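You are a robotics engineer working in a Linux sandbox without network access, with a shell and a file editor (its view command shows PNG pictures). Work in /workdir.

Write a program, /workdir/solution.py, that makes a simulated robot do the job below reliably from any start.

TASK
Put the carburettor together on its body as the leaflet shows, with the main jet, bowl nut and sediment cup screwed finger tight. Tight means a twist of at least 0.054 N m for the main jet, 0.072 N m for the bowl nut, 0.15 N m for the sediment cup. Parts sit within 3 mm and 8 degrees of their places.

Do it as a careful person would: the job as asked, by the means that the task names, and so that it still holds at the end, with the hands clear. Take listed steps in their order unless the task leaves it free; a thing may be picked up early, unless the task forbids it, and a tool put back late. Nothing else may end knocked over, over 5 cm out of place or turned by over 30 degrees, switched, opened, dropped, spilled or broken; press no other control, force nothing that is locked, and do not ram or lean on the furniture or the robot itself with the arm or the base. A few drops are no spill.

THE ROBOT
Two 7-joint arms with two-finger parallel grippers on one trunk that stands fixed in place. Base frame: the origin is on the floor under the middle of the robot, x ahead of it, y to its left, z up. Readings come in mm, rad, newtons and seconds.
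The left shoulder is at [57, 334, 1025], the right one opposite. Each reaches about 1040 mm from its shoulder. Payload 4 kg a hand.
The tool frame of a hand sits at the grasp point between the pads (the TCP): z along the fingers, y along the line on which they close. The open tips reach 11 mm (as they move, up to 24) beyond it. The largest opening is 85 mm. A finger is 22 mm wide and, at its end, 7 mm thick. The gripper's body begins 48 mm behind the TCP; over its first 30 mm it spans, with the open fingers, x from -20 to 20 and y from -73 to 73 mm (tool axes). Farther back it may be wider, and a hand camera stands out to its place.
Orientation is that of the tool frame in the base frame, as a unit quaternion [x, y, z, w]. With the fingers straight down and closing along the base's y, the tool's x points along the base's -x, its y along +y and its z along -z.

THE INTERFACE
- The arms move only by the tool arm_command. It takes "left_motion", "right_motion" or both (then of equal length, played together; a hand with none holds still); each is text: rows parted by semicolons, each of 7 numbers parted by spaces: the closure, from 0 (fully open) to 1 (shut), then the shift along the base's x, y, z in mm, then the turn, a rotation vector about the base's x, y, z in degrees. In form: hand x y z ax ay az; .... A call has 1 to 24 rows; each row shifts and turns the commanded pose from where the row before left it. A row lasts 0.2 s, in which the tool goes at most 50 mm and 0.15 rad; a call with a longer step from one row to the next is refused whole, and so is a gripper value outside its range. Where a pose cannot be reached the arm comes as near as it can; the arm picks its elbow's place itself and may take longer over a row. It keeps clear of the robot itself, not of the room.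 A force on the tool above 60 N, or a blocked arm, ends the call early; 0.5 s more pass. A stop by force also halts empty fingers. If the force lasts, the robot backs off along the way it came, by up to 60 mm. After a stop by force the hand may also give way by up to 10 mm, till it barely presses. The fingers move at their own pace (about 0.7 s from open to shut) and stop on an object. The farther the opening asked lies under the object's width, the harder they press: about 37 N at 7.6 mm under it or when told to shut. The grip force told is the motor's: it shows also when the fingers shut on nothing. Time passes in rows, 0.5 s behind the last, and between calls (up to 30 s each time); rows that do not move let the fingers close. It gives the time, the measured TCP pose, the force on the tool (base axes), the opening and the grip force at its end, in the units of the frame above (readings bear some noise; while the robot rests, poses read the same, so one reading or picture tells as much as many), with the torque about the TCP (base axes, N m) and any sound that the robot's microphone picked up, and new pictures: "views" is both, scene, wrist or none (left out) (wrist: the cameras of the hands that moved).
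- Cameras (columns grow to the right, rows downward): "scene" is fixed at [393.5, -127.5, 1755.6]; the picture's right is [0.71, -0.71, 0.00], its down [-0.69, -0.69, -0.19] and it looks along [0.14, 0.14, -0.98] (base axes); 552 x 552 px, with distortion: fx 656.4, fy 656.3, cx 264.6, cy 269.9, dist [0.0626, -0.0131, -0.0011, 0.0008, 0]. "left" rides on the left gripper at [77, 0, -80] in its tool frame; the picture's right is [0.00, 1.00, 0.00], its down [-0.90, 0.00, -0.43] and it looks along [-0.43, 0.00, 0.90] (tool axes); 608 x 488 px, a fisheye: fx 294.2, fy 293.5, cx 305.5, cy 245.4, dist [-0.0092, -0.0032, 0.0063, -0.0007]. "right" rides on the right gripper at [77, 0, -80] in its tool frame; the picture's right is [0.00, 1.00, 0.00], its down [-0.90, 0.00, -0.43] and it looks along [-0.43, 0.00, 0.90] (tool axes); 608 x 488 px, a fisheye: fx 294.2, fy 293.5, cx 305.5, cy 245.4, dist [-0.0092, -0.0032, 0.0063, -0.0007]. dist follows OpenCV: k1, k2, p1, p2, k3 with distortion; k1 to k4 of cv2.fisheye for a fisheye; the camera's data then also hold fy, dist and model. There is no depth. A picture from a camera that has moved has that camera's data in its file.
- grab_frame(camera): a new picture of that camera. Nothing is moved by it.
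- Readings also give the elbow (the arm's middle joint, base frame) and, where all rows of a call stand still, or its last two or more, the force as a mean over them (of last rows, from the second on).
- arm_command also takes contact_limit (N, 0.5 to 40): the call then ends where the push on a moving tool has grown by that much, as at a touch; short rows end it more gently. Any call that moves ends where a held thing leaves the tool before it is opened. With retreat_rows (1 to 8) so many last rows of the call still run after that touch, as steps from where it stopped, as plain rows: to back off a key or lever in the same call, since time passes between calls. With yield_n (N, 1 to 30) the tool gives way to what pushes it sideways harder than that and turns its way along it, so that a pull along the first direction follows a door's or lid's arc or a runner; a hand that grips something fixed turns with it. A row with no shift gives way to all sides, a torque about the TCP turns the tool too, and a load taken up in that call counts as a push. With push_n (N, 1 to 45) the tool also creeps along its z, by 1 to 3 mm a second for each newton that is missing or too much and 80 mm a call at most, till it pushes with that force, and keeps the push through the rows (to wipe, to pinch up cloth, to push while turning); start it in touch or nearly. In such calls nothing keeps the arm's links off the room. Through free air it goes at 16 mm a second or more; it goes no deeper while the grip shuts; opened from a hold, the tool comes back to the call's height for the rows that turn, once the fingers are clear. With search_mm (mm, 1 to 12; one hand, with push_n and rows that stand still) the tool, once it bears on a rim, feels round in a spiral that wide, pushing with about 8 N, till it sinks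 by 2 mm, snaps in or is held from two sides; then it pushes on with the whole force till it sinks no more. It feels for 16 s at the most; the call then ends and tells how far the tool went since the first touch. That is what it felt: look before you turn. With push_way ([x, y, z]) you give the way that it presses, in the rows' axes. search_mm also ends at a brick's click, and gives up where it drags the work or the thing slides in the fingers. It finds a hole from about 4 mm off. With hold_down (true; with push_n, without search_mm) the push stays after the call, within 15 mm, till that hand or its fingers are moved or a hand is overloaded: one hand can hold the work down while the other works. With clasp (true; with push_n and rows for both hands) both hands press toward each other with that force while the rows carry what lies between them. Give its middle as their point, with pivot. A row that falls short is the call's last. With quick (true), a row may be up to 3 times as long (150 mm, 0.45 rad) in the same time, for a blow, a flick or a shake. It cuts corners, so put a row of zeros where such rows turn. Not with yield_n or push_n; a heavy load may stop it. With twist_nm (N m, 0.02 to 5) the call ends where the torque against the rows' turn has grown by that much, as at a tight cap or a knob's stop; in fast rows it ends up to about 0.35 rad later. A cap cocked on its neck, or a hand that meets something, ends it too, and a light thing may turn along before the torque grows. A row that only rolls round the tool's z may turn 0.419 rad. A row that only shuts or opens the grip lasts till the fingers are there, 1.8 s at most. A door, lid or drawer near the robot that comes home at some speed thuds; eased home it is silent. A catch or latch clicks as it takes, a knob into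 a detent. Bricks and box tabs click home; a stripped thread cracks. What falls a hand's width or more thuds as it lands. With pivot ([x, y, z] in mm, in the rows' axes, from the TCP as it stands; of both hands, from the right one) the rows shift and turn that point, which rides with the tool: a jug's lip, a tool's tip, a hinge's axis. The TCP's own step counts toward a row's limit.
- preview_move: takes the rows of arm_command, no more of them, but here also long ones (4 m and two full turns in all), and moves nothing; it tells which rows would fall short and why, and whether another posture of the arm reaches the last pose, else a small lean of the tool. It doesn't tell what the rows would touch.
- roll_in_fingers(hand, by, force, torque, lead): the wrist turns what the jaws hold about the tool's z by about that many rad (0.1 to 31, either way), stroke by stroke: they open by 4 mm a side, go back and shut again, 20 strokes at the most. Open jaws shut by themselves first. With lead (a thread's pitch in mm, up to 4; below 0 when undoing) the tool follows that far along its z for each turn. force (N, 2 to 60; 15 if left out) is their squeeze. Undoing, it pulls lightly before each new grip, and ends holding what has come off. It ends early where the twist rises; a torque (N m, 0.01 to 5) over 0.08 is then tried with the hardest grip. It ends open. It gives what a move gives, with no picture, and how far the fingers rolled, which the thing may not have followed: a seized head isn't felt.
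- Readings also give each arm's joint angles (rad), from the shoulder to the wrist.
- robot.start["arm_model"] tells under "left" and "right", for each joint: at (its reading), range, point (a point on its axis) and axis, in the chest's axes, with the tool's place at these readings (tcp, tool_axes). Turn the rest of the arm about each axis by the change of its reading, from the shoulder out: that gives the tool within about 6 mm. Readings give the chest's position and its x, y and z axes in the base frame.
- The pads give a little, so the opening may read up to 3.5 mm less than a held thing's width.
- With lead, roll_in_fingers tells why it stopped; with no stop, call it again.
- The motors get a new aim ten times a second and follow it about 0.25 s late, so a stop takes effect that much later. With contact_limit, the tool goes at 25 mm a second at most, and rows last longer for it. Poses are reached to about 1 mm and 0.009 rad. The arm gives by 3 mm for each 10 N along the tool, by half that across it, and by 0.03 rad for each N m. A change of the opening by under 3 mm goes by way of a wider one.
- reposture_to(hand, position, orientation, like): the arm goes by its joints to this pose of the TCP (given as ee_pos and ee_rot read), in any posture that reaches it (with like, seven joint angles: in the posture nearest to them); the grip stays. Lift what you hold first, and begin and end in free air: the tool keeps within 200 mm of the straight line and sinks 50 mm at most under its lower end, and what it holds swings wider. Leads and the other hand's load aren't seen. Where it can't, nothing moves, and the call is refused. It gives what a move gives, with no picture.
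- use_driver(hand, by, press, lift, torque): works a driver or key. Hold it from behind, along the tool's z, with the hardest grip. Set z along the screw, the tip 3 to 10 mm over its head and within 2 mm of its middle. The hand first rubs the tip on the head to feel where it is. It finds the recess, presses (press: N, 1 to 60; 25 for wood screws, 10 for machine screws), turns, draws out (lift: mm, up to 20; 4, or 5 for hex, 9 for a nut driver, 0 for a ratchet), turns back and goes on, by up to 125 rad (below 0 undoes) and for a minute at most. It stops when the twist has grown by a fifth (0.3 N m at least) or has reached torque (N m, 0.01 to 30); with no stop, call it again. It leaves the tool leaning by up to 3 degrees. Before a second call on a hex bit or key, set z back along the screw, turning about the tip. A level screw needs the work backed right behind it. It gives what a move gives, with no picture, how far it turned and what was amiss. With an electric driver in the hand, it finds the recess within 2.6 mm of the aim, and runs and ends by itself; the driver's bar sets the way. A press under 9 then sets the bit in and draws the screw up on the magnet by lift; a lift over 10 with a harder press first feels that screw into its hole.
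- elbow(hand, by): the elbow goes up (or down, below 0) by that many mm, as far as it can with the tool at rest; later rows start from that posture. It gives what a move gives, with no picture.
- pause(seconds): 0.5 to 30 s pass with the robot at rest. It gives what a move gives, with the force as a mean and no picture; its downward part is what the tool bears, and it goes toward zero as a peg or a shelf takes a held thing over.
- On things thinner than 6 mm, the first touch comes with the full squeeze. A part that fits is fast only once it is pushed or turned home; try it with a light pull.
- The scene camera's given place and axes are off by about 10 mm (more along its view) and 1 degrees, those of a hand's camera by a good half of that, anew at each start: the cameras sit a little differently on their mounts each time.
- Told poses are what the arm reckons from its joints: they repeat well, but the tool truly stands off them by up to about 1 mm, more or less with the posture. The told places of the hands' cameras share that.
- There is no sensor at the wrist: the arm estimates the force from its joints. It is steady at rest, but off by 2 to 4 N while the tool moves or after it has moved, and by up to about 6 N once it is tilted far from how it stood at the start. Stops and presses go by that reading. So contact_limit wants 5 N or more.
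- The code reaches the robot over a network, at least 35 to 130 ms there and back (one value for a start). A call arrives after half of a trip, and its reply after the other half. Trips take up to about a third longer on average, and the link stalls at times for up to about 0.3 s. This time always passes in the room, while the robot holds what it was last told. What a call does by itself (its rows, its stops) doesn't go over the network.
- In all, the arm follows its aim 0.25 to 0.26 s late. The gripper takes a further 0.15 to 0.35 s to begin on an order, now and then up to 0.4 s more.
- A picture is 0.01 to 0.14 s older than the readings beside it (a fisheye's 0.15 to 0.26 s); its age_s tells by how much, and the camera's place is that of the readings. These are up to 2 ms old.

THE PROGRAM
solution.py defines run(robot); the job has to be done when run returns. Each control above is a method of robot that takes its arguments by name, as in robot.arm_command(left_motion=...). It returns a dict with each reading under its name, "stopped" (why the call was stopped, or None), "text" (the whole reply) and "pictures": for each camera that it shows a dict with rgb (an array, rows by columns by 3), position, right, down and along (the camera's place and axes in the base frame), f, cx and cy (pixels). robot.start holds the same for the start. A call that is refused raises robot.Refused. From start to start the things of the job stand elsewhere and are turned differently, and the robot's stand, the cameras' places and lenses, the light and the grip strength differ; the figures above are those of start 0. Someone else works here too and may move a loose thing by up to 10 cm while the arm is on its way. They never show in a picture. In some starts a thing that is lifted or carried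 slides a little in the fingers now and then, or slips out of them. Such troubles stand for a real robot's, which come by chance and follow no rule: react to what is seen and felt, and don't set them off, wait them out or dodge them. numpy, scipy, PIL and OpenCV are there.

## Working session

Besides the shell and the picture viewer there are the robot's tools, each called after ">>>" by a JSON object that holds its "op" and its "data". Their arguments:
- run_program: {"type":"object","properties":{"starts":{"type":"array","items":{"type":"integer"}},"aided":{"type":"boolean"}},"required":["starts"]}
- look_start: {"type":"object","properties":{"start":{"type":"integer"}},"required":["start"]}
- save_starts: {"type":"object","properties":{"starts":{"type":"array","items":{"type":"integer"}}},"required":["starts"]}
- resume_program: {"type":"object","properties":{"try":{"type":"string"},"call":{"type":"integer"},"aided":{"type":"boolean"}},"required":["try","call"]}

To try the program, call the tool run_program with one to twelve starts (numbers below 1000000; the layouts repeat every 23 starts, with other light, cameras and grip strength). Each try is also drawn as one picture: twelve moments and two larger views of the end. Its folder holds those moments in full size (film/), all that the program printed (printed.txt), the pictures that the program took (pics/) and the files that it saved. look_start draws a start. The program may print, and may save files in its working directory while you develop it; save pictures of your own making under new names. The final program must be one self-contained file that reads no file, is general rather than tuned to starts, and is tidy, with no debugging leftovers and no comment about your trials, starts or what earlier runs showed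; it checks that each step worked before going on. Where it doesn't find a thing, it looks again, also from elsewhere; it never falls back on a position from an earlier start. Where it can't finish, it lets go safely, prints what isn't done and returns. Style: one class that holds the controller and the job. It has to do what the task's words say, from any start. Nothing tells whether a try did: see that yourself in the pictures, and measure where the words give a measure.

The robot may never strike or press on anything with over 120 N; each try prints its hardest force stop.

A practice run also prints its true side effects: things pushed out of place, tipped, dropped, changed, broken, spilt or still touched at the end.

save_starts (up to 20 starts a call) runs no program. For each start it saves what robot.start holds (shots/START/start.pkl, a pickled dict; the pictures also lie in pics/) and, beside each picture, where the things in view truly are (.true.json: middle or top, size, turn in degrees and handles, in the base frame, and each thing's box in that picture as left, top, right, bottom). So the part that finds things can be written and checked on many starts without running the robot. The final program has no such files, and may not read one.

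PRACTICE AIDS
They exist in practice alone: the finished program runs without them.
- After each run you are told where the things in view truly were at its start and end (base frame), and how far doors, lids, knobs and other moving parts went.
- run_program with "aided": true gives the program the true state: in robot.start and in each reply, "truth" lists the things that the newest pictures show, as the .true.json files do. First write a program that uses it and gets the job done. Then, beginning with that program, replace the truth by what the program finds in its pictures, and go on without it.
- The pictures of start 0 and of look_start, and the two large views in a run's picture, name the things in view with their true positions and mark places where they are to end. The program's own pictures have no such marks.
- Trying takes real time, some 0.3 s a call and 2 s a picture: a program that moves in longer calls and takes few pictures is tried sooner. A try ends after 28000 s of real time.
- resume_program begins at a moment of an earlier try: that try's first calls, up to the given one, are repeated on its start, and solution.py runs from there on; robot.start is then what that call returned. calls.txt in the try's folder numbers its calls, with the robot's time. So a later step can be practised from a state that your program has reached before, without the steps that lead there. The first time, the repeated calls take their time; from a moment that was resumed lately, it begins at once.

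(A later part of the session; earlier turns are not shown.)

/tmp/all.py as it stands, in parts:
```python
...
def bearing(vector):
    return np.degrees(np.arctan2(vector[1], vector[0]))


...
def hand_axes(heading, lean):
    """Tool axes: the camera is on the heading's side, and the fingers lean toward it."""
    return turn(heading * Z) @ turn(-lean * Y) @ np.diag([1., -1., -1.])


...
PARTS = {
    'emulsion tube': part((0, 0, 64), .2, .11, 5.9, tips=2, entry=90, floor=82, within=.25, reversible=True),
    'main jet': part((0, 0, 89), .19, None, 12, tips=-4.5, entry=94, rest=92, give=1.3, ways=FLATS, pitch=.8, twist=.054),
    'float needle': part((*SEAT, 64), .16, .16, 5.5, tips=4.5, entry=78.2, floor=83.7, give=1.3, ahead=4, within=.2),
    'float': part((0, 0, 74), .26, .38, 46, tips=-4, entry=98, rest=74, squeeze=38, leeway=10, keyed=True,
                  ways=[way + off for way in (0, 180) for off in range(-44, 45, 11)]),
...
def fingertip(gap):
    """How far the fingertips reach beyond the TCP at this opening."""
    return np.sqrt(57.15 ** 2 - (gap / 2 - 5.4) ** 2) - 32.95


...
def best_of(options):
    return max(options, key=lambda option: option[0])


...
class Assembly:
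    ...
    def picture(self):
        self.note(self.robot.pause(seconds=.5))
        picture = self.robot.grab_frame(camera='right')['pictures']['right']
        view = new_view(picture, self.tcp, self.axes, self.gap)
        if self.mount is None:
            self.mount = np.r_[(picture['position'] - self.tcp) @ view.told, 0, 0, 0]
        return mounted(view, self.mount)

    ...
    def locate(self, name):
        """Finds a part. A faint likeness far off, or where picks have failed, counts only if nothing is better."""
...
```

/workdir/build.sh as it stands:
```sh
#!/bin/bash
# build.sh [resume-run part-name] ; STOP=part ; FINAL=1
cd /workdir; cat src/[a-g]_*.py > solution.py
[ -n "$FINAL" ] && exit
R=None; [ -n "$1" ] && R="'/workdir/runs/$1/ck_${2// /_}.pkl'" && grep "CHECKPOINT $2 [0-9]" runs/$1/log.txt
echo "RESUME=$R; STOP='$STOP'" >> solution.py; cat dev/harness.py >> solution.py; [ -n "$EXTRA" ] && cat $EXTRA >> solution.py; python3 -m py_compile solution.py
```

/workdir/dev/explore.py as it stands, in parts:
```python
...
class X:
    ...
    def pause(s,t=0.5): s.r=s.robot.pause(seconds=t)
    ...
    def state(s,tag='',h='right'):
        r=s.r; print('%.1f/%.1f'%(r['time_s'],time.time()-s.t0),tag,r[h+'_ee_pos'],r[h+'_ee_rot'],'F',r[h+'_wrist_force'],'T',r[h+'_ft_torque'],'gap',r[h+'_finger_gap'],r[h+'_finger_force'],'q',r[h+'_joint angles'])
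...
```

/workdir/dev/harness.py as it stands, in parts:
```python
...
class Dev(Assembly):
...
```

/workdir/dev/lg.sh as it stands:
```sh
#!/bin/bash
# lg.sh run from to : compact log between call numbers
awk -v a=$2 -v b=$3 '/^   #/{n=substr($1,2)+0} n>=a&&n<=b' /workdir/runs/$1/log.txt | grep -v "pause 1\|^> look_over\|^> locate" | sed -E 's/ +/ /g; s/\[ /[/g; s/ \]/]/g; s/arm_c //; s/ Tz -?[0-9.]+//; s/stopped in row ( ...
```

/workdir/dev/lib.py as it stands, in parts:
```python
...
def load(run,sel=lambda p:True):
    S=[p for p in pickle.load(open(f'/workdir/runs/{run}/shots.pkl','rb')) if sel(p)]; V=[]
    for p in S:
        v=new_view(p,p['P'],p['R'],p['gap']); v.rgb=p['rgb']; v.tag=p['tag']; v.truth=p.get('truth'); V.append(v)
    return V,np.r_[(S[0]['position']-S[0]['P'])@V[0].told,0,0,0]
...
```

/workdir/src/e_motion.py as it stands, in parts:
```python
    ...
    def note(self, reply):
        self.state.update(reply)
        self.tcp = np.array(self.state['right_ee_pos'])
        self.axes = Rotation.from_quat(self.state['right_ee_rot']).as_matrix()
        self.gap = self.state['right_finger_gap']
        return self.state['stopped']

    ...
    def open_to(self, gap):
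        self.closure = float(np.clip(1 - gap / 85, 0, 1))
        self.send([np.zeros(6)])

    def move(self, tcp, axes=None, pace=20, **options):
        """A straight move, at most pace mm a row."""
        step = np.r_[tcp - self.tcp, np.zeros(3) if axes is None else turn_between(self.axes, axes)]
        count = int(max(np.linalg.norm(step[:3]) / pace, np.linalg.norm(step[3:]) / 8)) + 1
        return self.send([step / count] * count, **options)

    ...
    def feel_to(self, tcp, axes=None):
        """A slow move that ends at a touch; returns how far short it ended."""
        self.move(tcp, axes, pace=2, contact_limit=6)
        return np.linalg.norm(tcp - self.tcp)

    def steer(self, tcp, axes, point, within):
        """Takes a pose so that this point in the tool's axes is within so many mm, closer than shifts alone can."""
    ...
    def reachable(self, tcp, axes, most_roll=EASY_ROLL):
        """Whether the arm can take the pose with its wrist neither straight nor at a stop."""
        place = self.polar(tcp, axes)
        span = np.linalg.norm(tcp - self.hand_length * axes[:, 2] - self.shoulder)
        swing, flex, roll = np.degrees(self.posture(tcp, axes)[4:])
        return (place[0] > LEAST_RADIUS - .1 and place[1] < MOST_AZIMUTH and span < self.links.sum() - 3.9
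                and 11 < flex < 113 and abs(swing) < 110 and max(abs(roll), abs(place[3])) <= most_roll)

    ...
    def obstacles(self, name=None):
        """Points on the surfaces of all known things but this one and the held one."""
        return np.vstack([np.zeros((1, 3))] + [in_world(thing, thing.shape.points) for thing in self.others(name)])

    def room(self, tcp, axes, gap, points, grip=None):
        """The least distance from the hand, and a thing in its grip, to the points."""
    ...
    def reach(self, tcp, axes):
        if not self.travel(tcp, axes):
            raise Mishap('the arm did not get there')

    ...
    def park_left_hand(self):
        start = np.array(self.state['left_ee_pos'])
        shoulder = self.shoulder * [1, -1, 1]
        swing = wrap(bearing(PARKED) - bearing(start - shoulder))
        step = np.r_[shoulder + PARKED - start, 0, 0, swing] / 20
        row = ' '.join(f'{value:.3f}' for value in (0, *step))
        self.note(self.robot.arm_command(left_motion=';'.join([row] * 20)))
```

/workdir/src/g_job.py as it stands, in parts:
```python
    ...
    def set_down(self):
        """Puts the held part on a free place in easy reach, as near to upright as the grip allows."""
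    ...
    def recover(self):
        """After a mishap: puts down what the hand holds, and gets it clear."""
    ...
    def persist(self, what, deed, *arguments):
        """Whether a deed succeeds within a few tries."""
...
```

>>> {"op": "run_program", "data": {"starts": [17,5], "aided": true}}

```text
start 17: the program ran to its end; ended at 608 s after 395 calls; force stops 0; side effects: none; picture: runs/035_start17/film.png
truly, at the start (base frame, mm): emulsion tube middle [555.0, 162.0, 750.0], turned -175.0 degrees; float needle middle [582.0, -10.0, 750.0], turned -146.0 degrees; float middle [645.0, -108.0, 748.0], turned -132.0 degrees; hinge pin middle [573.0, -78.0, 755.0], turned -60.0 degrees; bowl seal middle [678.0, -214.0, 759.0], turned -70.0 degrees; float bowl middle [772.0, -120.0, 755.0], turned 23.0 degrees; fibre washer middle [503.0, 100.0, 761.0], turned -45.0 degrees; fuel strainer middle [619.0, 12.0, 746.0], turned -135.0 degrees; cup seal middle [559.0, 43.0, 761.0], turned -45.0 degrees; main jet middle [420.0, -1.0, 754.0], turned 24.0 degrees; bowl nut middle [499.0, -48.0, 745.0], turned 52.0 degrees; sediment cup middle [966.0, -146.0, 756.0], turned 45.0 degrees; notched rest middle [573.0, -79.0, 747.0], turned -60.0 degrees; light switch rocker middle [662.0, 379.0, 1243.0], turned to 7.0 degrees (shut -7.0, open 7.0); jet board middle [499.0, 67.0, 750.0], turned -45.0 degrees; door lever middle [357.0, 585.0, 1021.0], turned to -0.0 degrees (shut 0.0, open 40.0)
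truly, at the end (base frame, mm): emulsion tube middle [555.0, 162.0, 750.0], turned -175.0 degrees; float needle middle [582.0, -10.0, 750.0], turned -146.0 degrees; float middle [649.0, -106.0, 748.0], turned -129.0 degrees; bowl seal middle [585.0, -153.0, 741.0], turned -177.0 degrees; float bowl middle [772.0, -120.0, 755.0], turned 23.0 degrees; fibre washer middle [345.0, 86.0, 741.0], turned -111.0 degrees; fuel strainer middle [619.0, 12.0, 746.0], turned -135.0 degrees; cup seal middle [559.0, 43.0, 761.0], turned -45.0 degrees; main jet middle [420.0, -1.0, 754.0], turned 24.0 degrees; bowl nut middle [499.0, -48.0, 745.0], turned 52.0 degrees; sediment cup middle [966.0, -146.0, 756.0], turned 45.0 degrees; notched rest middle [573.0, -79.0, 747.0], turned -60.0 degrees; seal board middle [678.0, -214.0, 749.0], turned -70.0 degrees; jet board middle [499.0, 67.0, 750.0], turned -45.0 degrees; door lever middle [357.0, 585.0, 1021.0], turned to -0.0 degrees (shut 0.0, open 40.0); carburettor leaflet middle [821.0, 99.0, 873.0], turned -45.0 degrees
truly, parts that move: light switch rocker turns from -7 (shut) to 7 (open) degrees: 7 at the start, 7 to 7 on the way, 7 at the end; door lever turns from 0 (shut) to 40 (open) degrees: -0 at the start, -0 to -0 on the way, -0 at the end

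start 5: the program ran to its end; ended at 604 s after 414 calls; force stops 0; side effects: none; picture: runs/035_start5/film.png
truly, at the start (base frame, mm): emulsion tube middle [611.0, -93.0, 750.0], turned 70.0 degrees; float needle middle [414.0, 111.0, 750.0], turned -71.0 degrees; float middle [460.0, 229.0, 748.0], turned 60.0 degrees; hinge pin middle [626.0, -135.0, 755.0], turned -57.0 degrees; bowl seal middle [739.0, -271.0, 759.0], turned -70.0 degrees; float bowl middle [858.0, -344.0, 755.0], turned -154.0 degrees; fibre washer middle [505.0, 80.0, 761.0], turned -39.0 degrees; fuel strainer middle [658.0, -234.0, 751.0], turned -107.0 degrees; cup seal middle [568.0, 30.0, 761.0], turned -39.0 degrees; main jet middle [596.0, 214.0, 754.0], turned 57.0 degrees; bowl nut middle [726.0, -151.0, 745.0], turned 21.0 degrees; sediment cup middle [908.0, -228.0, 756.0], turned 20.0 degrees; jet board middle [505.0, 47.0, 750.0], turned -39.0 degrees; notched rest middle [625.0, -136.0, 747.0], turned -57.0 degrees; seal board middle [739.0, -271.0, 749.0], turned -70.0 degrees; carburettor leaflet middle [821.0, 61.0, 873.0], turned -49.0 degrees
truly, at the end (base frame, mm): emulsion tube middle [611.0, -93.0, 750.0], turned 70.0 degrees; float needle middle [414.0, 111.0, 750.0], turned -71.0 degrees; float middle [460.0, 229.0, 748.0], turned 60.0 degrees; hinge pin middle [626.0, -135.0, 755.0], turned -57.0 degrees; bowl seal middle [543.0, -112.0, 741.0], turned -67.0 degrees; float bowl middle [858.0, -344.0, 755.0], turned -154.0 degrees; fibre washer middle [416.0, 149.0, 741.0], turned -124.0 degrees; fuel strainer middle [658.0, -234.0, 751.0], turned -107.0 degrees; cup seal middle [568.0, 30.0, 761.0], turned -39.0 degrees;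 main jet middle [596.0, 214.0, 754.0], turned 57.0 degrees; bowl nut middle [726.0, -151.0, 745.0], turned 21.0 degrees; sediment cup middle [908.0, -228.0, 756.0], turned 20.0 degrees; notched rest middle [625.0, -136.0, 747.0], turned -57.0 degrees; jet board middle [505.0, 47.0, 750.0], turned -39.0 degrees; seal board middle [739.0, -271.0, 749.0], turned -70.0 degrees; carburettor leaflet middle [821.0, 61.0, 873.0], turned -49.0 degrees
```

```bash
cd /workdir; for k in 17 5; do grep "^RESULT\|^fibre\|^bowl\|^While" runs/035_start$k/log.txt | sed -E 's/ +/ /g; s/at \[[^]]*\]//' | cut -c1-200; done
```

```text
RESULT fibre washer A the fingers missed it
RESULT fibre washer Ag held 13.2 13.2 0.0 [-1.41 0. 25.33] [-1.54 0. 25.33] fibre washer  tilt 0 | err [-0.2 -1.8 21.9] true tilt 0
RESULT fibre washer E3 the fingers missed it
RESULT fibre washer E3g it slipped out of the fingers
RESULT fibre washer E6 the fingers missed it
RESULT fibre washer P2 the fingers missed it
RESULT fibre washer P2g it slipped out of the fingers
RESULT fibre washer P4 the fingers missed it
RESULT bowl seal A the fingers missed it
RESULT bowl seal E3 held 4.4 4.4 4.1 [ -0.69 -26.99 23.7 ] [ -0.5 -26.95 23.19] bowl seal  tilt 2 | err [-0.4 -0.6 -1.8] true tilt 1
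RESULT bowl seal E6 held 4.8 4.8 16.6 [ -0.74 -26.98 21.77] [ -0.53 -26.96 21.59] bowl seal  tilt 4 | err [-0.2 -0. -1.3] true tilt 3
RESULT bowl seal P2 held 4.8 4.8 16.6 [ -0.68 -26.98 22.93] [ -0.53 -26.96 22.75] bowl seal  tilt 2 | err [-0.9 0. -1. ] true tilt 1
RESULT bowl seal P4 it has slid in the fingers
RESULT fibre washer A the fingers missed it
RESULT fibre washer Ag held 13.2 13.2 0.1 [-1.22 0.01 25.74] [-1.34 0.01 25.74] fibre washer  tilt 0 | err [-1. -0.6 21.9] true tilt 0
RESULT fibre washer E3 the fingers missed it
RESULT fibre washer E3g held 12.9 12.9 0.0 [-1.76 0.01 25.53] [-1.68 0.01 25.53] fibre washer  tilt 0 | err [ 0.1 -1.1 18.9] true tilt 0
RESULT fibre washer E6 the fingers missed it
RESULT fibre washer P2 the fingers missed it
RESULT fibre washer P2g it has slid in the fingers
RESULT fibre washer P4 the fingers missed it
RESULT bowl seal A held 5.0 5.0 36.4 [ -0.36 -26.94 21.43] [ -0.33 -26.93 21.36] bowl seal  tilt 2 | err [ 0.1 -0.1 0.1] true tilt 2
RESULT bowl seal E3 held 5.0 5.0 13.0 [ -0.58 -26.98 22.85] [ -0.49 -26.97 22.86] bowl seal  tilt 1 | err [ 0.1 0. -0.2] true tilt 0
RESULT bowl seal E6 held 5.0 5.0 36.5 [ -1.05 -27.02 23.04] [ -0.88 -27.04 22.87] bowl seal  tilt 2 | err [-0.2 0.1 -0.7] true tilt 1
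RESULT bowl seal P2 held 5.0 5.0 32.2 [ -1.14 -27.04 22.78] [ -0.89 -27.08 22.43] bowl seal  tilt 3 | err [ 0.1 -0.6 0. ] true tilt 2
RESULT bowl seal P4 it slipped out of the fingers
```

```bash
cd /workdir && python3 -c "
import json
for t in json.load(open('shots/17/pics/000_scene.true.json'))['things']:
    if t['name'] in ('fibre washer','bowl seal','cup seal','hinge pin'): print({k:v for k,v in t.items() if k!='box'})"; awk '/^> pick fibre/{p=1;n=0} p{n++; if(n>6&&n<13)print} /^RESULT/{print;p=0}' runs/035_start5/log.txt | grep -v "pause\|^>\|^=" | sed -E 's/ +/ /g; s/\[ /[/g; s/arm_c //; s/ Tz -?[0-9.]+//' | cut -c1-170 | head -60
```

```text
{'name': 'hinge pin', 'centre': [573.0, -78.0, 755.0], 'size': [26.0, 3.0, 3.0], 'yaw': -60.0, 'tilt': 15, 'foot_top_z': [753.0, 756.0]}
{'name': 'bowl seal', 'centre': [678.0, -214.0, 759.0], 'size': [59.0, 59.0, 2.0], 'yaw': -70.0, 'tilt': 0, 'foot_top_z': [758.0, 760.0]}
{'name': 'fibre washer', 'centre': [503.0, 100.0, 761.0], 'size': [16.0, 16.0, 2.0], 'yaw': -45.0, 'tilt': 0, 'foot_top_z': [760.0, 762.0]}
{'name': 'cup seal', 'centre': [559.0, 43.0, 761.0], 'size': [27.0, 27.0, 2.0], 'yaw': -45.0, 'tilt': 0, 'foot_top_z': [760.0, 762.0]}
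 #69 129 1 [505.6 80. 782.4] [50.8 0.2] F [0.3 2. -2. ] g 15.8 40.1 
 #71 131 4 [505.5 80.2 789.1] [50.8 0.2] F [1.5 1.6 1.1] g 15.8 39.6 
 #72 132 3 [506.1 79.8 807.5] [50.8 0.2] F [-0.4 0.1 -0.7] g 15.8 40.2 
 #92 162 3 cl [415.5 156.5 763.9] [51.2 -0.2] F [-0.3 -0.7 1.7] g 26.7 0.0 stopped in row 3 (right hand): the force on the tool changed by as much as was asked; the comma
 #93 164 1 [415.7 157.1 765.8] [51.2 -0.1] F [-0.4 -0.3 2.4] g 0.0 30.4 
RESULT fibre washer A the fingers missed it
RESULT fibre washer A the fingers missed it
 #110 185 3 cl [415.5 156.6 763.7] [50.6 0.2] F [0. 1.5 -0.2] g 27.1 0.0 stopped in row 3 (right hand): the force on the tool changed by as much as was asked; the command
 #111 187 1 [414.9 157.6 766. ] [50.6 0.3] F [-1.4 1.1 3.2] g 13.5 2.2 
 #113 189 4 [415.3 156.8 769.6] [50.6 0.2] F [-0.1 1.6 0.7] g 13.2 0.0 
 #114 190 3 [415. 156.4 789. ] [50.6 0.2] F [0.5 1.5 -0.4] g 13.2 0.0 
RESULT fibre washer Ag held 13.2 13.2 0.1 [-1.22 0.01 25.74] [-1.34 0.01 25.74] fibre washer at [415.04 155.43 762.86] tilt 0 | err [-1. -0.6 21.9] true tilt 0
 #137 218 1 [416.7 156.1 764.7] [50.9 0. ] F [-0.9 2. 0. ] g 27.1 0.2 
 #138 220 3 cl [416.4 156. 763.7] [50.9 0. ] F [0.6 1.4 1.4] g 27.1 0.1 stopped in row 3 (right hand): the force on the tool changed by as much as was asked; the commande
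 #139 221 2 [416.4 156.1 763.7] [50.9 0. ] F [-0.1 -0.3 5.2] g 27.1 0.1 
 #140 222 1 [418.6 156.1 765.6] [50.9 0.1] F [1.5 -1.4 6.8] g 0.0 29.8 
RESULT fibre washer E3 the fingers missed it
RESULT fibre washer E3 the fingers missed it
 #157 244 1 [416.4 156.5 764.4] [50.9 0.2] F [1. 0.5 -0.1] g 26.7 0.0 
 #158 245 3 cl [416.3 156.2 763.7] [50.9 0.1] F [-0.1 0. 0.3] g 26.7 0.2 stopped in row 3 (right hand): the force on the tool changed by as much as was asked; the command
 #159 246 2 [416.4 156.4 763.7] [50.9 0.1] F [-0.5 -1.7 5.4] g 26.7 0.0 
 #160 248 1 [417.2 157.4 765.8] [50.9 0.3] F [-0.5 -1.2 8.5] g 12.9 0.4 
 #162 250 4 [416. 156.2 766.2] [50.9 0.1] F [0.6 0. 2.5] g 12.9 0.0 
RESULT fibre washer E3g held 12.9 12.9 0.0 [-1.76 0.01 25.53] [-1.68 0.01 25.53] fibre washer at [415.13 154.94 759.87] tilt 0 | err [0.1 -1.1 18.9] true tilt 0
 #186 280 3 cl [415.5 155. 764. ] [50.6 -0.2] F [-0.6 1. 0. ] g 26.7 0.1 stopped in row 3 (right hand): the force on the tool changed by as much as was asked; the command
 #187 281 4 [415.5 155.1 763.9] [50.6 -0.1] F [-3. -2. 8.8] g 26.7 0.5 
 #188 283 1 [418.1 156.5 765.7] [50.8 0.6] F [1.6 0.1 10. ] g 0.0 30.2 
RESULT fibre washer E6 the fingers missed it
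RESULT fibre washer E6 the fingers missed it
 #205 306 3 cl [416.2 154.8 763.6] [50.9 0. ] F [-0.3 0.2 0. ] g 26.7 0.1 stopped in row 3 (right hand): the force on the tool changed by as much as was asked; the comman
 #206 310 10 [416.5 157.9 765.7] [50.8 0.7] F [0.5 2.1 9.4] g 0.0 30.0 
RESULT fibre washer P2 the fingers missed it
RESULT fibre washer P2 the fingers missed it
 #223 332 1 [418.5 151.5 764.9] [51.1 0.1] F [1.2 0.8 0.1] g 27.7 0.0 
 #224 333 3 cl [418.7 151.8 763.6] [51.1 0.1] F [0.8 0.1 1.3] g 27.7 0.1 stopped in row 3 (right hand): the force on the tool changed by as much as was asked; the command
 #225 336 10 [419.7 153.6 766. ] [51.1 0.6] F [-0.5 -1. 9.6] g 13.5 0.1 
 #227 339 4 [418.8 152.5 766. ] [51.1 0. ] F [-0.4 1.6 0.8] g 13.2 0.1 
 #228 340 3 [418.2 152. 784.1] [51.1 -0.1] F [-0.6 -0.1 -1. ] g 13.5 0.1 
RESULT fibre washer P2g it has slid in the fingers
 #253 375 3 cl [417.2 149.6 763.9] [50.7 -0.2] F [-0.7 2.2 2.1] g 27.7 0.0 stopped in row 3 (right hand): the force on the tool changed by as much as was asked; the comma
 #254 379 10 [420.3 152.2 765.6] [50.6 0.7] F [-1.2 -1.8 20.9] g 0.0 30.1 
RESULT fibre washer P4 the fingers missed it
RESULT fibre washer P4 the fingers missed it
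RESULT bowl seal A held 5.0 5.0 36.4 [-0.36 -26.94 21.43] [-0.33 -26.93 21.36] bowl seal at [543.15 -110.14 767.08] tilt 2 | err [0.1 -0.1 0.1] true tilt 2
RESULT bowl seal E3 held 5.0 5.0 13.0 [-0.58 -26.98 22.85] [-0.49 -26.97 22.86] bowl seal at [543.05 -109.99 762.78] tilt 1 | err [0.1 0. -0.2] true tilt 0
RESULT bowl seal E6 held 5.0 5.0 36.5 [-1.05 -27.02 23.04] [-0.88 -27.04 22.87] bowl seal at [542.8 -109.86 760.31] tilt 2 | err [-0.2 0.1 -0.7] true tilt 1
RESULT bowl seal P2 held 5.0 5.0 32.2 [-1.14 -27.04 22.78] [-0.89 -27.08 22.43] bowl seal at [542.08 -108.63 760.05] tilt 3 | err [0.1 -0.6 0. ] true tilt 2
RESULT bowl seal P4 it slipped out of the fingers
```

```bash
cd /workdir/dev && cat > x1.py <<'E'

MAXM=99
def pinch(s,name):
    s.move(s.tcp-3*Z,pace=2); s.open_to(PARTS[name].squeeze)
Dev.pinch=pinch
def trial(s,name,lean,pre,side=0,sq=None):
    sp=PARTS[name]; s.failures=[]; s.locate(name); th=s.things[name]; pts=s.obstacles(name)[::3]; az=bearing(th.origin-s.shoulder); best=[]
    for h in range(-120,121,15):
        R=hand_axes(az+h,lean); P=np.r_[th.origin[:2],s.table]-R@[-11*np.sign(lean),0,fingertip(sp.width)]
        if s.reachable(P,R) and s.reachable(P+25*Z,R): best.append((min(15,s.room(P,R,sp.width+12,pts))-abs(h)/100,(P,R)))
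    room,(P,R)=best_of(best)
    s.reach(P+25*Z,R); s.open_to(sp.width+8); s.move(P+6*Z,R); s.steer(P+4*Z,R,fingertip(16)*Z,.4); s.feel_to(P-5*Z,R); z0=s.tcp[2]-P[2]
    if pre: s.move(s.tcp-pre*Z,pace=2)
    s.open_to(sp.squeeze if sq is None else sq); s.note(s.robot.pause(seconds=.5)); g=s.gap; z1=s.tcp[2]-P[2]; f=s.state['right_finger_force']
    s.move(s.tcp+(6+pre)*Z,pace=2); s.move(s.tcp+15*Z,pace=7); s.picture(); T=s.T[name]
    print('RESULT',name,'lean',lean,'pre',pre,'sq',sq,'room %.0f touch %.1f closed %.1f'%(room,z0,z1),'gap',g,f,'->',s.gap,s.state['right_finger_force'],'true z',T['centre'][2],'tilt',T['tilt'])
    s.feel_to(P-3*Z); s.open_to(sp.width+11); s.move(s.tcp+30*Z)
def xrun(s):
    s.park_left_hand(); s.persist('survey',s.survey)
    for name in ['fibre washer','cup seal']:
        s.part=name
        s.persist(name,s.fetch,name); s.set_down()
        for a in ([(15,0),(30,0),(30,3),(45,0),(45,3),(60,0),(60,3),(45,0,0,13)] if name=='fibre washer' else [(0,0),(0,3),(30,0),(45,3),(60,0)]):
            try: trial(s,name,*a)
            except (Mishap,ValueError) as m:
                print('RESULT',name,a,m); s.recover()
Dev.run=xrun
E
cd ..; EXTRA=dev/x1.py ./build.sh
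```

```text
(no output)
```

>>> {"op": "run_program", "data": {"starts": [3,12], "aided": true}}

```text
start 3: the program ran to its end; ended at 646 s after 421 calls; force stops 0; side effects: none; picture: runs/036_start3/film.png
truly, at the start (base frame, mm): emulsion tube middle [499.0, -98.0, 750.0], turned -17.0 degrees; float needle middle [494.0, -67.0, 750.0], turned -62.0 degrees; float middle [456.0, -37.0, 748.0], turned 134.0 degrees; hinge pin middle [553.0, -53.0, 755.0], turned -18.0 degrees; bowl seal middle [732.0, -252.0, 759.0], turned -60.0 degrees; float bowl middle [840.0, -161.0, 755.0], turned -100.0 degrees; fibre washer middle [495.0, 130.0, 761.0], turned -41.0 degrees; fuel strainer middle [606.0, -67.0, 751.0], turned -116.0 degrees; cup seal middle [556.0, 78.0, 761.0], turned -41.0 degrees; main jet middle [607.0, 16.0, 754.0], turned 131.0 degrees; bowl nut middle [362.0, 70.0, 745.0], turned -141.0 degrees; sediment cup middle [831.0, -270.0, 756.0], turned -127.0 degrees; jet board middle [493.0, 98.0, 750.0], turned -41.0 degrees; notched rest middle [552.0, -54.0, 747.0], turned -18.0 degrees
truly, at the end (base frame, mm): emulsion tube middle [499.0, -98.0, 750.0], turned -17.0 degrees; float needle middle [494.0, -67.0, 750.0], turned -62.0 degrees; float middle [456.0, -37.0, 748.0], turned 134.0 degrees; hinge pin middle [553.0, -53.0, 755.0], turned -18.0 degrees; bowl seal middle [732.0, -252.0, 759.0], turned -60.0 degrees; float bowl middle [840.0, -161.0, 755.0], turned -100.0 degrees; fibre washer middle [338.0, 44.0, 741.0], turned -115.0 degrees; fuel strainer middle [606.0, -67.0, 751.0], turned -116.0 degrees; cup seal middle [625.0, -141.0, 741.0], turned -146.0 degrees; main jet middle [607.0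, 16.0, 754.0], turned 131.0 degrees; bowl nut middle [362.0, 70.0, 745.0], turned -141.0 degrees; sediment cup middle [831.0, -270.0, 756.0], turned -127.0 degrees; notched rest middle [552.0, -54.0, 747.0], turned -18.0 degrees; seal board middle [732.0, -252.0, 749.0], turned -60.0 degrees; jet board middle [493.0, 98.0, 750.0], turned -41.0 degrees; carburettor leaflet middle [846.0, 62.0, 873.0], turned -45.0 degrees

start 12: the program ran to its end; ended at 504 s after 224 calls; force stops 0; side effects: none; picture: runs/036_start12/film.png
truly, at the start (base frame, mm): emulsion tube middle [401.0, -39.0, 750.0], turned -113.0 degrees; float needle middle [570.0, 40.0, 750.0], turned 80.0 degrees; float middle [547.0, 134.0, 748.0], turned -174.0 degrees; hinge pin middle [594.0, -60.0, 755.0], turned -47.0 degrees; bowl seal middle [776.0, -238.0, 759.0], turned -40.0 degrees; float bowl middle [892.0, -325.0, 755.0], turned -118.0 degrees; fibre washer middle [488.0, 33.0, 761.0], turned -43.0 degrees; fuel strainer middle [827.0, -360.0, 751.0], turned 88.0 degrees; cup seal middle [547.0, -21.0, 761.0], turned -43.0 degrees; main jet middle [488.0, -120.0, 754.0], turned -155.0 degrees; bowl nut middle [695.0, -286.0, 745.0], turned 20.0 degrees; sediment cup middle [648.0, -225.0, 756.0], turned -144.0 degrees; jet board middle [485.0, 0.0, 750.0], turned -43.0 degrees; notched rest middle [594.0, -60.0, 747.0], turned -47.0 degrees; door lever middle [357.0, 514.0, 1021.0], turned to -0.0 degrees (shut 0.0, open 40.0); carburettor leaflet middle [851.0, -26.0, 873.0], turned -42.0 degrees
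truly, at the end (base frame, mm): emulsion tube middle [401.0, -39.0, 750.0], turned -113.0 degrees; float needle middle [570.0, 40.0, 750.0], turned 80.0 degrees; float middle [547.0, 134.0, 748.0], turned -174.0 degrees; hinge pin middle [594.0, -60.0, 755.0], turned -47.0 degrees; bowl seal middle [776.0, -238.0, 759.0], turned -40.0 degrees; float bowl middle [892.0, -325.0, 755.0], turned -118.0 degrees; fibre washer middle [467.0, 149.0, 747.0], turned -160.0 degrees; fuel strainer middle [827.0, -360.0, 751.0], turned 88.0 degrees; cup seal middle [547.0, -21.0, 761.0], turned -43.0 degrees; main jet middle [488.0, -120.0, 754.0], turned -155.0 degrees; bowl nut middle [695.0, -286.0, 745.0], turned 20.0 degrees; sediment cup middle [648.0, -225.0, 756.0], turned -144.0 degrees; door lever middle [357.0, 514.0, 1021.0], turned to -0.0 degrees (shut 0.0, open 40.0); seal board middle [776.0, -238.0, 749.0], turned -40.0 degrees; door middle [153.0, 718.0, 999.0], turned to 0.0 degrees (shut 0.0, open 100.0); carburettor leaflet middle [852.0, -26.0, 873.0], turned -42.0 degrees
truly, parts that move: door lever turns from 0 (shut) to 40 (open) degrees: -0 at the start, -0 to -0 on the way, -0 at the end; door turns from 0 (shut) to 100 (open) degrees: 0 at the start, 0 to 0 on the way, 0 at the end
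CRASH ; az=bearing(th.origin-s.shoulder); best=[]
                                   ~~~~~~~~^^^^^^
  File "solution.py", line 1577, in w
    try: r=f(s,*a,**k)
           ~^^^^^^^^^^
  File "solution.py", line 1102, in locate
    raise Lost('it is not to be found')
<run_path>.Lost: it is not to be found
```

```bash
cd /workdir; for k in 3 12; do grep "^RESULT\|^fibre\|^cup\|^While" runs/036_start$k/log.txt | sed -E 's/ +/ /g; s/at \[[^]]*\]//' | cut -c1-200; done
```

```text
RESULT fibre washer lean 15 pre 0 sq None room 15 touch -0.1 closed 0.3 gap 15.8 28.2 -> 0.0 22.6 true z 741.0 tilt 0
RESULT fibre washer lean 30 pre 0 sq None room 15 touch -0.5 closed 1.1 gap 0.0 19.4 -> 0.0 23.8 true z 741.0 tilt 0
RESULT fibre washer lean 30 pre 3 sq None room 15 touch -0.3 closed -0.5 gap 14.8 23.7 -> 14.8 23.5 true z 762.0 tilt 0
RESULT fibre washer lean 45 pre 0 sq None room 14 touch -1.0 closed -1.0 gap 0.0 23.8 -> 0.0 23.8 true z 741.0 tilt 0
RESULT fibre washer lean 45 pre 3 sq None room 4 touch -0.4 closed -0.2 gap 14.8 29.3 -> 14.8 28.7 true z 763.0 tilt 2
RESULT fibre washer lean 60 pre 0 sq None room -0 touch -0.7 closed -0.4 gap 15.1 29.0 -> 15.1 28.5 true z 762.0 tilt 3
RESULT fibre washer lean 60 pre 3 sq None room -1 touch -0.6 closed -0.6 gap 15.1 28.5 -> 15.1 29.2 true z 762.0 tilt 0
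RESULT fibre washer lean 45 pre 0 sq 13 room 2 touch -0.3 closed -0.1 gap 14.8 4.6 -> 14.8 4.9 true z 761.0 tilt 1
RESULT cup seal lean 0 pre 0 sq None room 15 touch -0.5 closed 0.1 gap 25.9 10.8 -> 25.9 11.0 true z 763.0 tilt 6
RESULT cup seal lean 0 pre 3 sq None room 15 touch -0.7 closed 0.2 gap 25.9 11.9 -> 25.9 11.5 true z 761.0 tilt 0
RESULT cup seal lean 30 pre 0 sq None room 15 touch -0.6 closed 0.1 gap 26.3 8.6 -> 26.3 8.6 true z 763.0 tilt 6
RESULT cup seal lean 45 pre 3 sq None room 15 touch -0.6 closed 0.1 gap 25.9 7.4 -> 25.9 7.1 true z 766.0 tilt 20
RESULT cup seal lean 60 pre 0 sq None room 14 touch -0.5 closed -0.2 gap 25.9 11.0 -> 25.9 10.9 true z 763.0 tilt 2
RESULT fibre washer lean 15 pre 0 sq None room 15 touch -0.1 closed 1.6 gap 0.0 31.9 -> 0.0 34.0 true z 741.0 tilt 0
RESULT fibre washer lean 30 pre 0 sq None room 15 touch -0.2 closed 0.6 gap 2.0 36.0 -> 2.0 36.5 true z 768.0 tilt 90
```

```bash
cd /workdir && for k in 3 5 17 19 6; do grep -B12 "^= SLID" runs/034_start$k/log.txt | grep "^= SLID\|^= see_grip\|^= bears" | sed -E 's/ +/ /g; s/\[ /[/g' | cut -c1-170; echo; done; cat dev/slid.py
```

```text
= see_grip [4.22 -0. 20.04] [0. -0.] merit 0.31 hinge pin at [554.62 -54.79 780.76] tilt 0 | err [0.6 -0.8 1.8] true tilt 15
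= SLID [3.35 0. 25.65] [-15.5 -0.2] hinge pin at [664.37 -49.18 841.94] tilt 16 | err [-1.6 -1.2 -4.1] true tilt 15

= see_grip [4.66 -0. 19.54] [0. 0.] merit 0.25 hinge pin at [625.16 -138.59 779.05] tilt 0 | err [-0.8 -0.6 0. ] true tilt 15
= SLID [4.83 -0. 22.76] [0. 0.] hinge pin at [664.98 -49.56 843.88] tilt 0 | err [-1. -1.6 -3.1] true tilt 15
= see_grip [-0.24 0.04 17.42] [-0.3 -0. ] merit 0.09 sediment cup at [727.03 -84.02 846.48] tilt 0 | err [0. -0. 2.5] true tilt 0
= bears sediment cup 85.3 short 2.8
= see_grip [-0.25 0.03 17.42] [-0.3 -0. ] merit 0.11 sediment cup at [726.73 -83.57 840.48] tilt 0 | err [-0.3 -0.6 2.5] true tilt 0
= bears sediment cup 85.4 short 2.9
= SLID [-0.27 0.03 20.54] [-1.4 -0. ] sediment cup at [726.17 -83.77 836.96] tilt 1 | err [0.2 -0.8 -1. ] true tilt 0

= see_grip [0.09 0.03 18.2 ] [-0. 0.] merit 0.41 float at [588.41 -180.86 771.7 ] tilt 0 | err [0.4 -0.9 -1.3] true tilt 0
= SLID [-0.58 0.03 15.64] [-0.7 0. ] float at [679.1 -36. 862.26] tilt 1 | err [1.1 1. 1.3] true tilt 1
= see_grip [0.1 0.05 21.42] [0.4 -0. ] merit 0.46 fibre washer at [502.17 99.51 784.88] tilt 0 | err [-0.8 -0.5 -1.1] true tilt 2
= SLID [-1.66 0.07 21.42] [1.3 -0. ] fibre washer at [678.08 -37.02 865.47] tilt 1 | err [-0.9 -1. -2.5] true tilt 2

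= see_grip [4.85 0. 20.39] [-0. 0.] merit 0.30 hinge pin at [348.94 -116.53 779.41] tilt 0 | err [-3.1 -0.5 0.4] true tilt 15
= SLID [3.93 0. 25.8 ] [-0.2 0. ] hinge pin at [483.83 -154.53 841.32] tilt 0 | err [-4.2 0.5 -5.7] true tilt 14

= see_grip [-0.82 26.94 22.73] [-0.7 0.3] merit 0.38 bowl seal at [313.68 -366.44 784.41] tilt 1 | err [-0.3 0.6 -1.6] true tilt 4
= SLID [0.22 26.94 19.84] [0.2 -2.6] bowl seal at [406.54 -152.42 850.87] tilt 3 | err [1.5 0.6 0.9] true tilt 4

# true pose of held parts in the hand, per glimpse
from lib import *
for run in sys.argv[1:]:
    M=pickle.load(open(f'/workdir/runs/{run}/meta.pkl','rb')); last=None; print('\n==',run,end='')
    for p in M:
        h=p.get('held')
        if h and h in p['truth']:
            t=p['truth'][h]; g=(np.array(t['centre'])-p['P'])@p['R']; e=g-p['grip'][0]
            if h!=last: print('\n%-13s'%h,end='')
            print(' | %d %4.1f %4.1f %4.1f t%d'%(p['n'],*g,t['tilt']),end='')
        last=h
```

```bash
cd /workdir && dev/lg.sh 034_start5 752 790 | grep -v elbow | head -50; dev/lg.sh 034_start19 362 392 | grep -v elbow | head -50
```

```text
 #753 1457 8 [641.1 -210.3 817.] [11.4 0.] F [0.7 -1.5 0.4] g 60.7 0.1 
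 #754 1459 1 [641. -210.1 817.] [11.4 0.] F [0.3 -0.7 0.7] g 36.3 0.1 
 #755 1459 1 [640.8 -209.4 804.3] [11.4 -0.2] F [0.6 1.4 -0.1] g 37.0 0.2 
 #758 1464 16 cl [641.2 -210.1 774.] [10.8 -0.1] F [1.4 1. 0.5] g 36.3 0.1 
 #759 1466 1 [641.1 -210.1 773.8] [10.8 -0.1] F [0.4 0.7 0.2] g 25.7 39.4 
 #761 1468 4 [640.8 -210.1 780.3] [10.8 -0.1] F [0. -1.4 -2.] g 25.7 39.8 
 #762 1469 3 [640.6 -210.1 798.7] [10.8 -0.1] F [1.9 -0.9 -1.] g 25.7 39.6 
= see_grip [-0.25 0.05 17.42] [-0.2 -0.] merit 0.28 sediment cup at [640.43 -210.33 781.28] tilt 0 | err [-0.6 -0.3 0.3] true tilt 0
> insert sediment cup
 #765 1473 10 [727.1 -83.1 878.1] [45. 0.] F [-1.5 0.1 0.] g 25.1 39.8 
= see_grip [-0.24 0.04 17.42] [-0.3 -0.] merit 0.11 sediment cup at [727.04 -83.47 861.08] tilt 0 | err [0. -0.5 2.1] true tilt 0
 #768 1477 8 cl [727.3 -83.7 863.9] [45. -0.4] F [-0.8 -0.2 -0.5] g 25.1 40.0 
= see_grip [-0.24 0.04 17.42] [-0.3 -0.] merit 0.09 sediment cup at [727.03 -84.02 846.48] tilt 0 | err [0. -0. 2.5] true tilt 0
 #771 1480 4 cl [726.9 -83.6 857.2] [45. -0.1] F [0.9 0.1 -0.8] g 25.1 40.2 
 #772 1483 10 cl [726.9 -83.7 842.7] [45. -0.1] F [1. 0.6 -1.4] g 25.1 39.5 STOP10 the force on the tool change
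= bears sediment cup 85.3 short 2.8
 #773 1484 4 [727. -83.3 858.2] [45. -0.2] F [0.1 1.3 0.7] g 25.1 40.0 
= see_grip [-0.25 0.03 17.42] [-0.3 -0.] merit 0.11 sediment cup at [726.73 -83.57 840.48] tilt 0 | err [-0.3 -0.6 2.5] true tilt 0
 #776 1487 1 cl [726.6 -84. 857.] [45. -0.6] F [0.9 0.2 -0.7] g 25.1 39.6 
 #777 1490 10 cl [727.1 -83.5 842.8] [45. -0.7] F [1.4 1.3 0.4] g 25.1 39.8 STOP10 the force on the tool change
= bears sediment cup 85.4 short 2.9
 #778 1491 4 [726.6 -83.6 857.8] [45. -0.6] F [0. 0.7 -0.3] g 25.1 39.7 
= SLID [-0.27 0.03 20.54] [-1.4 -0.] sediment cup at [726.17 -83.77 836.96] tilt 1 | err [0.2 -0.8 -1.] true tilt 0
sediment cup: it has slid in the fingers
END cpu 253 real 2561
 #362 752 3 cl [387.1 -407. 781.8] [1.6 0.1] F [0. 0.6 1.] g 15.2 0.1 STOP3 the force on the tool change
 #363 753 1 [387. -406.9 782.] [1.6 0.1] F [0.1 0.7 1.2] g 4.8 9.5 
 #365 755 4 [386.6 -407.1 787.7] [1.5 0.1] F [0.3 0.5 1.3] g 4.8 9.6 
 #366 757 3 [386.9 -407.1 806.8] [1.6 0.1] F [0.8 0.9 -0.3] g 4.8 9.4 
= see_grip [0.18 -26.92 21.97] [0.6 -0.1] merit 0.63 bowl seal at [386.17 -380.17 784.42] tilt 1 | err [0.2 0.8 0.4] true tilt 1
> insert bowl seal
 #369 762 13 [504.4 -181.3 874.5] [-0. 0.5] F [1.3 -1.4 0.1] g 2.4 0.0 STOP13 the held thing left the tool
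bowl seal: it slipped out of the fingers
> recover
 #370 763 1 [504.3 -181.3 874.4] [-0. 0.5] F [1. -1. 0.7] g 6.8 0.0 
 #371 764 5 [503.9 -181.7 905.2] [-0. 0.5] F [-0.1 1. -0.1] g 6.8 0.1 
> seated bowl seal
 #372 768 12 [483.4 -126.1 861.5] [-53.5 29.7] F [0.2 0.3 0.1] g 6.8 0.2 
 #375 775 24 [514.7 -239.2 875.] [96.3 19.6] F [0.3 0.5 0.9] g 6.8 0.0 
 #376 776 2 [508.5 -189.4 861.4] [96.7 29.9] F [0. -1.2 0.8] g 6.8 0.0 
SEAT bowl seal 0.09 stuck 0.16 (array([-0.63, 0.28, 8.12]), 3) | true (array([22.32, -23.25, -0.96]), 62)
 #380 783 14 [488.9 -161.1 894.5] [21.4 10.5] F [0.9 -1.2 -1.] g 6.8 0.0 
SEAT bowl seal 0.12 stuck 0.17 (array([0.01, 0.26, 6.96]), 2) | true (array([22.32, -23.25, -0.96]), 62)
 #383 786 1 [488.9 -161.4 894.7] [21.5 10.5] F [1.1 -1.6 0.1] g 60.0 0.0 
 #384 790 9 [472.8 -149.5 839.] [-8.7 19.8] F [0. -1.3 -0.5] g 60.0 0.0 
 #387 796 14 [517.7 -124.6 839.6] [66.5 -20.] F [-0.2 0.1 0.3] g 60.0 0.0 
= fit 0.16 bowl seal at [503.05 -144.62 747.] tilt 0 | err [22. 32.4 -53.] true tilt 62
 #390 805 10 [481. -163.8 888.1] [21.6 10.] F [0.5 0.9 1.] g 60.0 0.0 
= fit 0.03 bowl seal at [389.72 -375.9 759.2] tilt 0 | err [-91.3 -198.9 -40.8] true tilt 62
= fit 0.11 bowl seal at [507.51 -137.25 747.] tilt 0 | err [26.5 39.7 -53.] true tilt 62
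= fit -0.30 bowl seal at [469.87 -196. 740.96] tilt 0 | err [-11.1 -19. -59.] true tilt 62
= fit 0.07 bowl seal at [519.35 -118.31 748.] tilt 0 | err [38.4 58.7 -52.] true tilt 62
= fit -0.02 bowl seal at [453.29 -222.65 747.] tilt 0 | err [-27.7 -45.6 -53.] true tilt 62
= fit -0.06 bowl seal at [520.2 132.76 740.95] tilt 0 | err [39.2 309.8 -59.] true tilt 62
= fit 0.07 bowl seal at [519.03 -118.57 747.] tilt 0 | err [38. 58.4 -53.] true tilt 62
= fit -0.24 bowl seal at [467.6 -121.05 740.96] tilt 0 | err [-13.4 55.9 -59.] true tilt 62
= fit -0.07 bowl seal at [416.85 -130.73 740.96] tilt 0 | err [-64.1 46.3 -59.] true tilt 62
```

```bash
cd /workdir && ls && wc -l src/* dev/* && cat build.sh
```

```text
__pycache__
build.sh
dev
old
pics
runs
shots
solution.py
src
start0
v
     206 src/a_geometry.py
     139 src/b_models.py
     285 src/c_vision.py
      50 src/d_head.py
     200 src/e_motion.py
     222 src/f_finding.py
     420 src/g_job.py
   28700 dev/C15.pkl
   14060 dev/C16.pkl
   30691 dev/C18.pkl
   13278 dev/C9.pkl
       0 dev/__pycache__
      74 dev/ba.py
      46 dev/base.py
       0 dev/bodies.json
      26 dev/bodies.py
      34 dev/dims.py
      30 dev/dims2.py
      15 dev/drops.txt
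      19 dev/e.py
       1 dev/e.txt
      70 dev/e1.py
     188 dev/e2.py
      26 dev/e3.py
      39 dev/explore.py
      85 dev/harness.py
      40 dev/kin.py
       3 dev/lg.sh
      68 dev/lib.py
      50 dev/meas.py
      28 dev/plan.py
      62 dev/proto.py
      32 dev/sheet.py
       8 dev/show.py
      11 dev/slid.py
       6 dev/sub.py
      18 dev/sum.sh
      14 dev/t1.py
       4 dev/t2.py
      21 dev/t3.py
       9 dev/t4.py
      16 dev/t5.py
      27 dev/x1.py
      12 dev/x_twist.py
   89333 totalwc: dev/__pycache__: Is a directory
```

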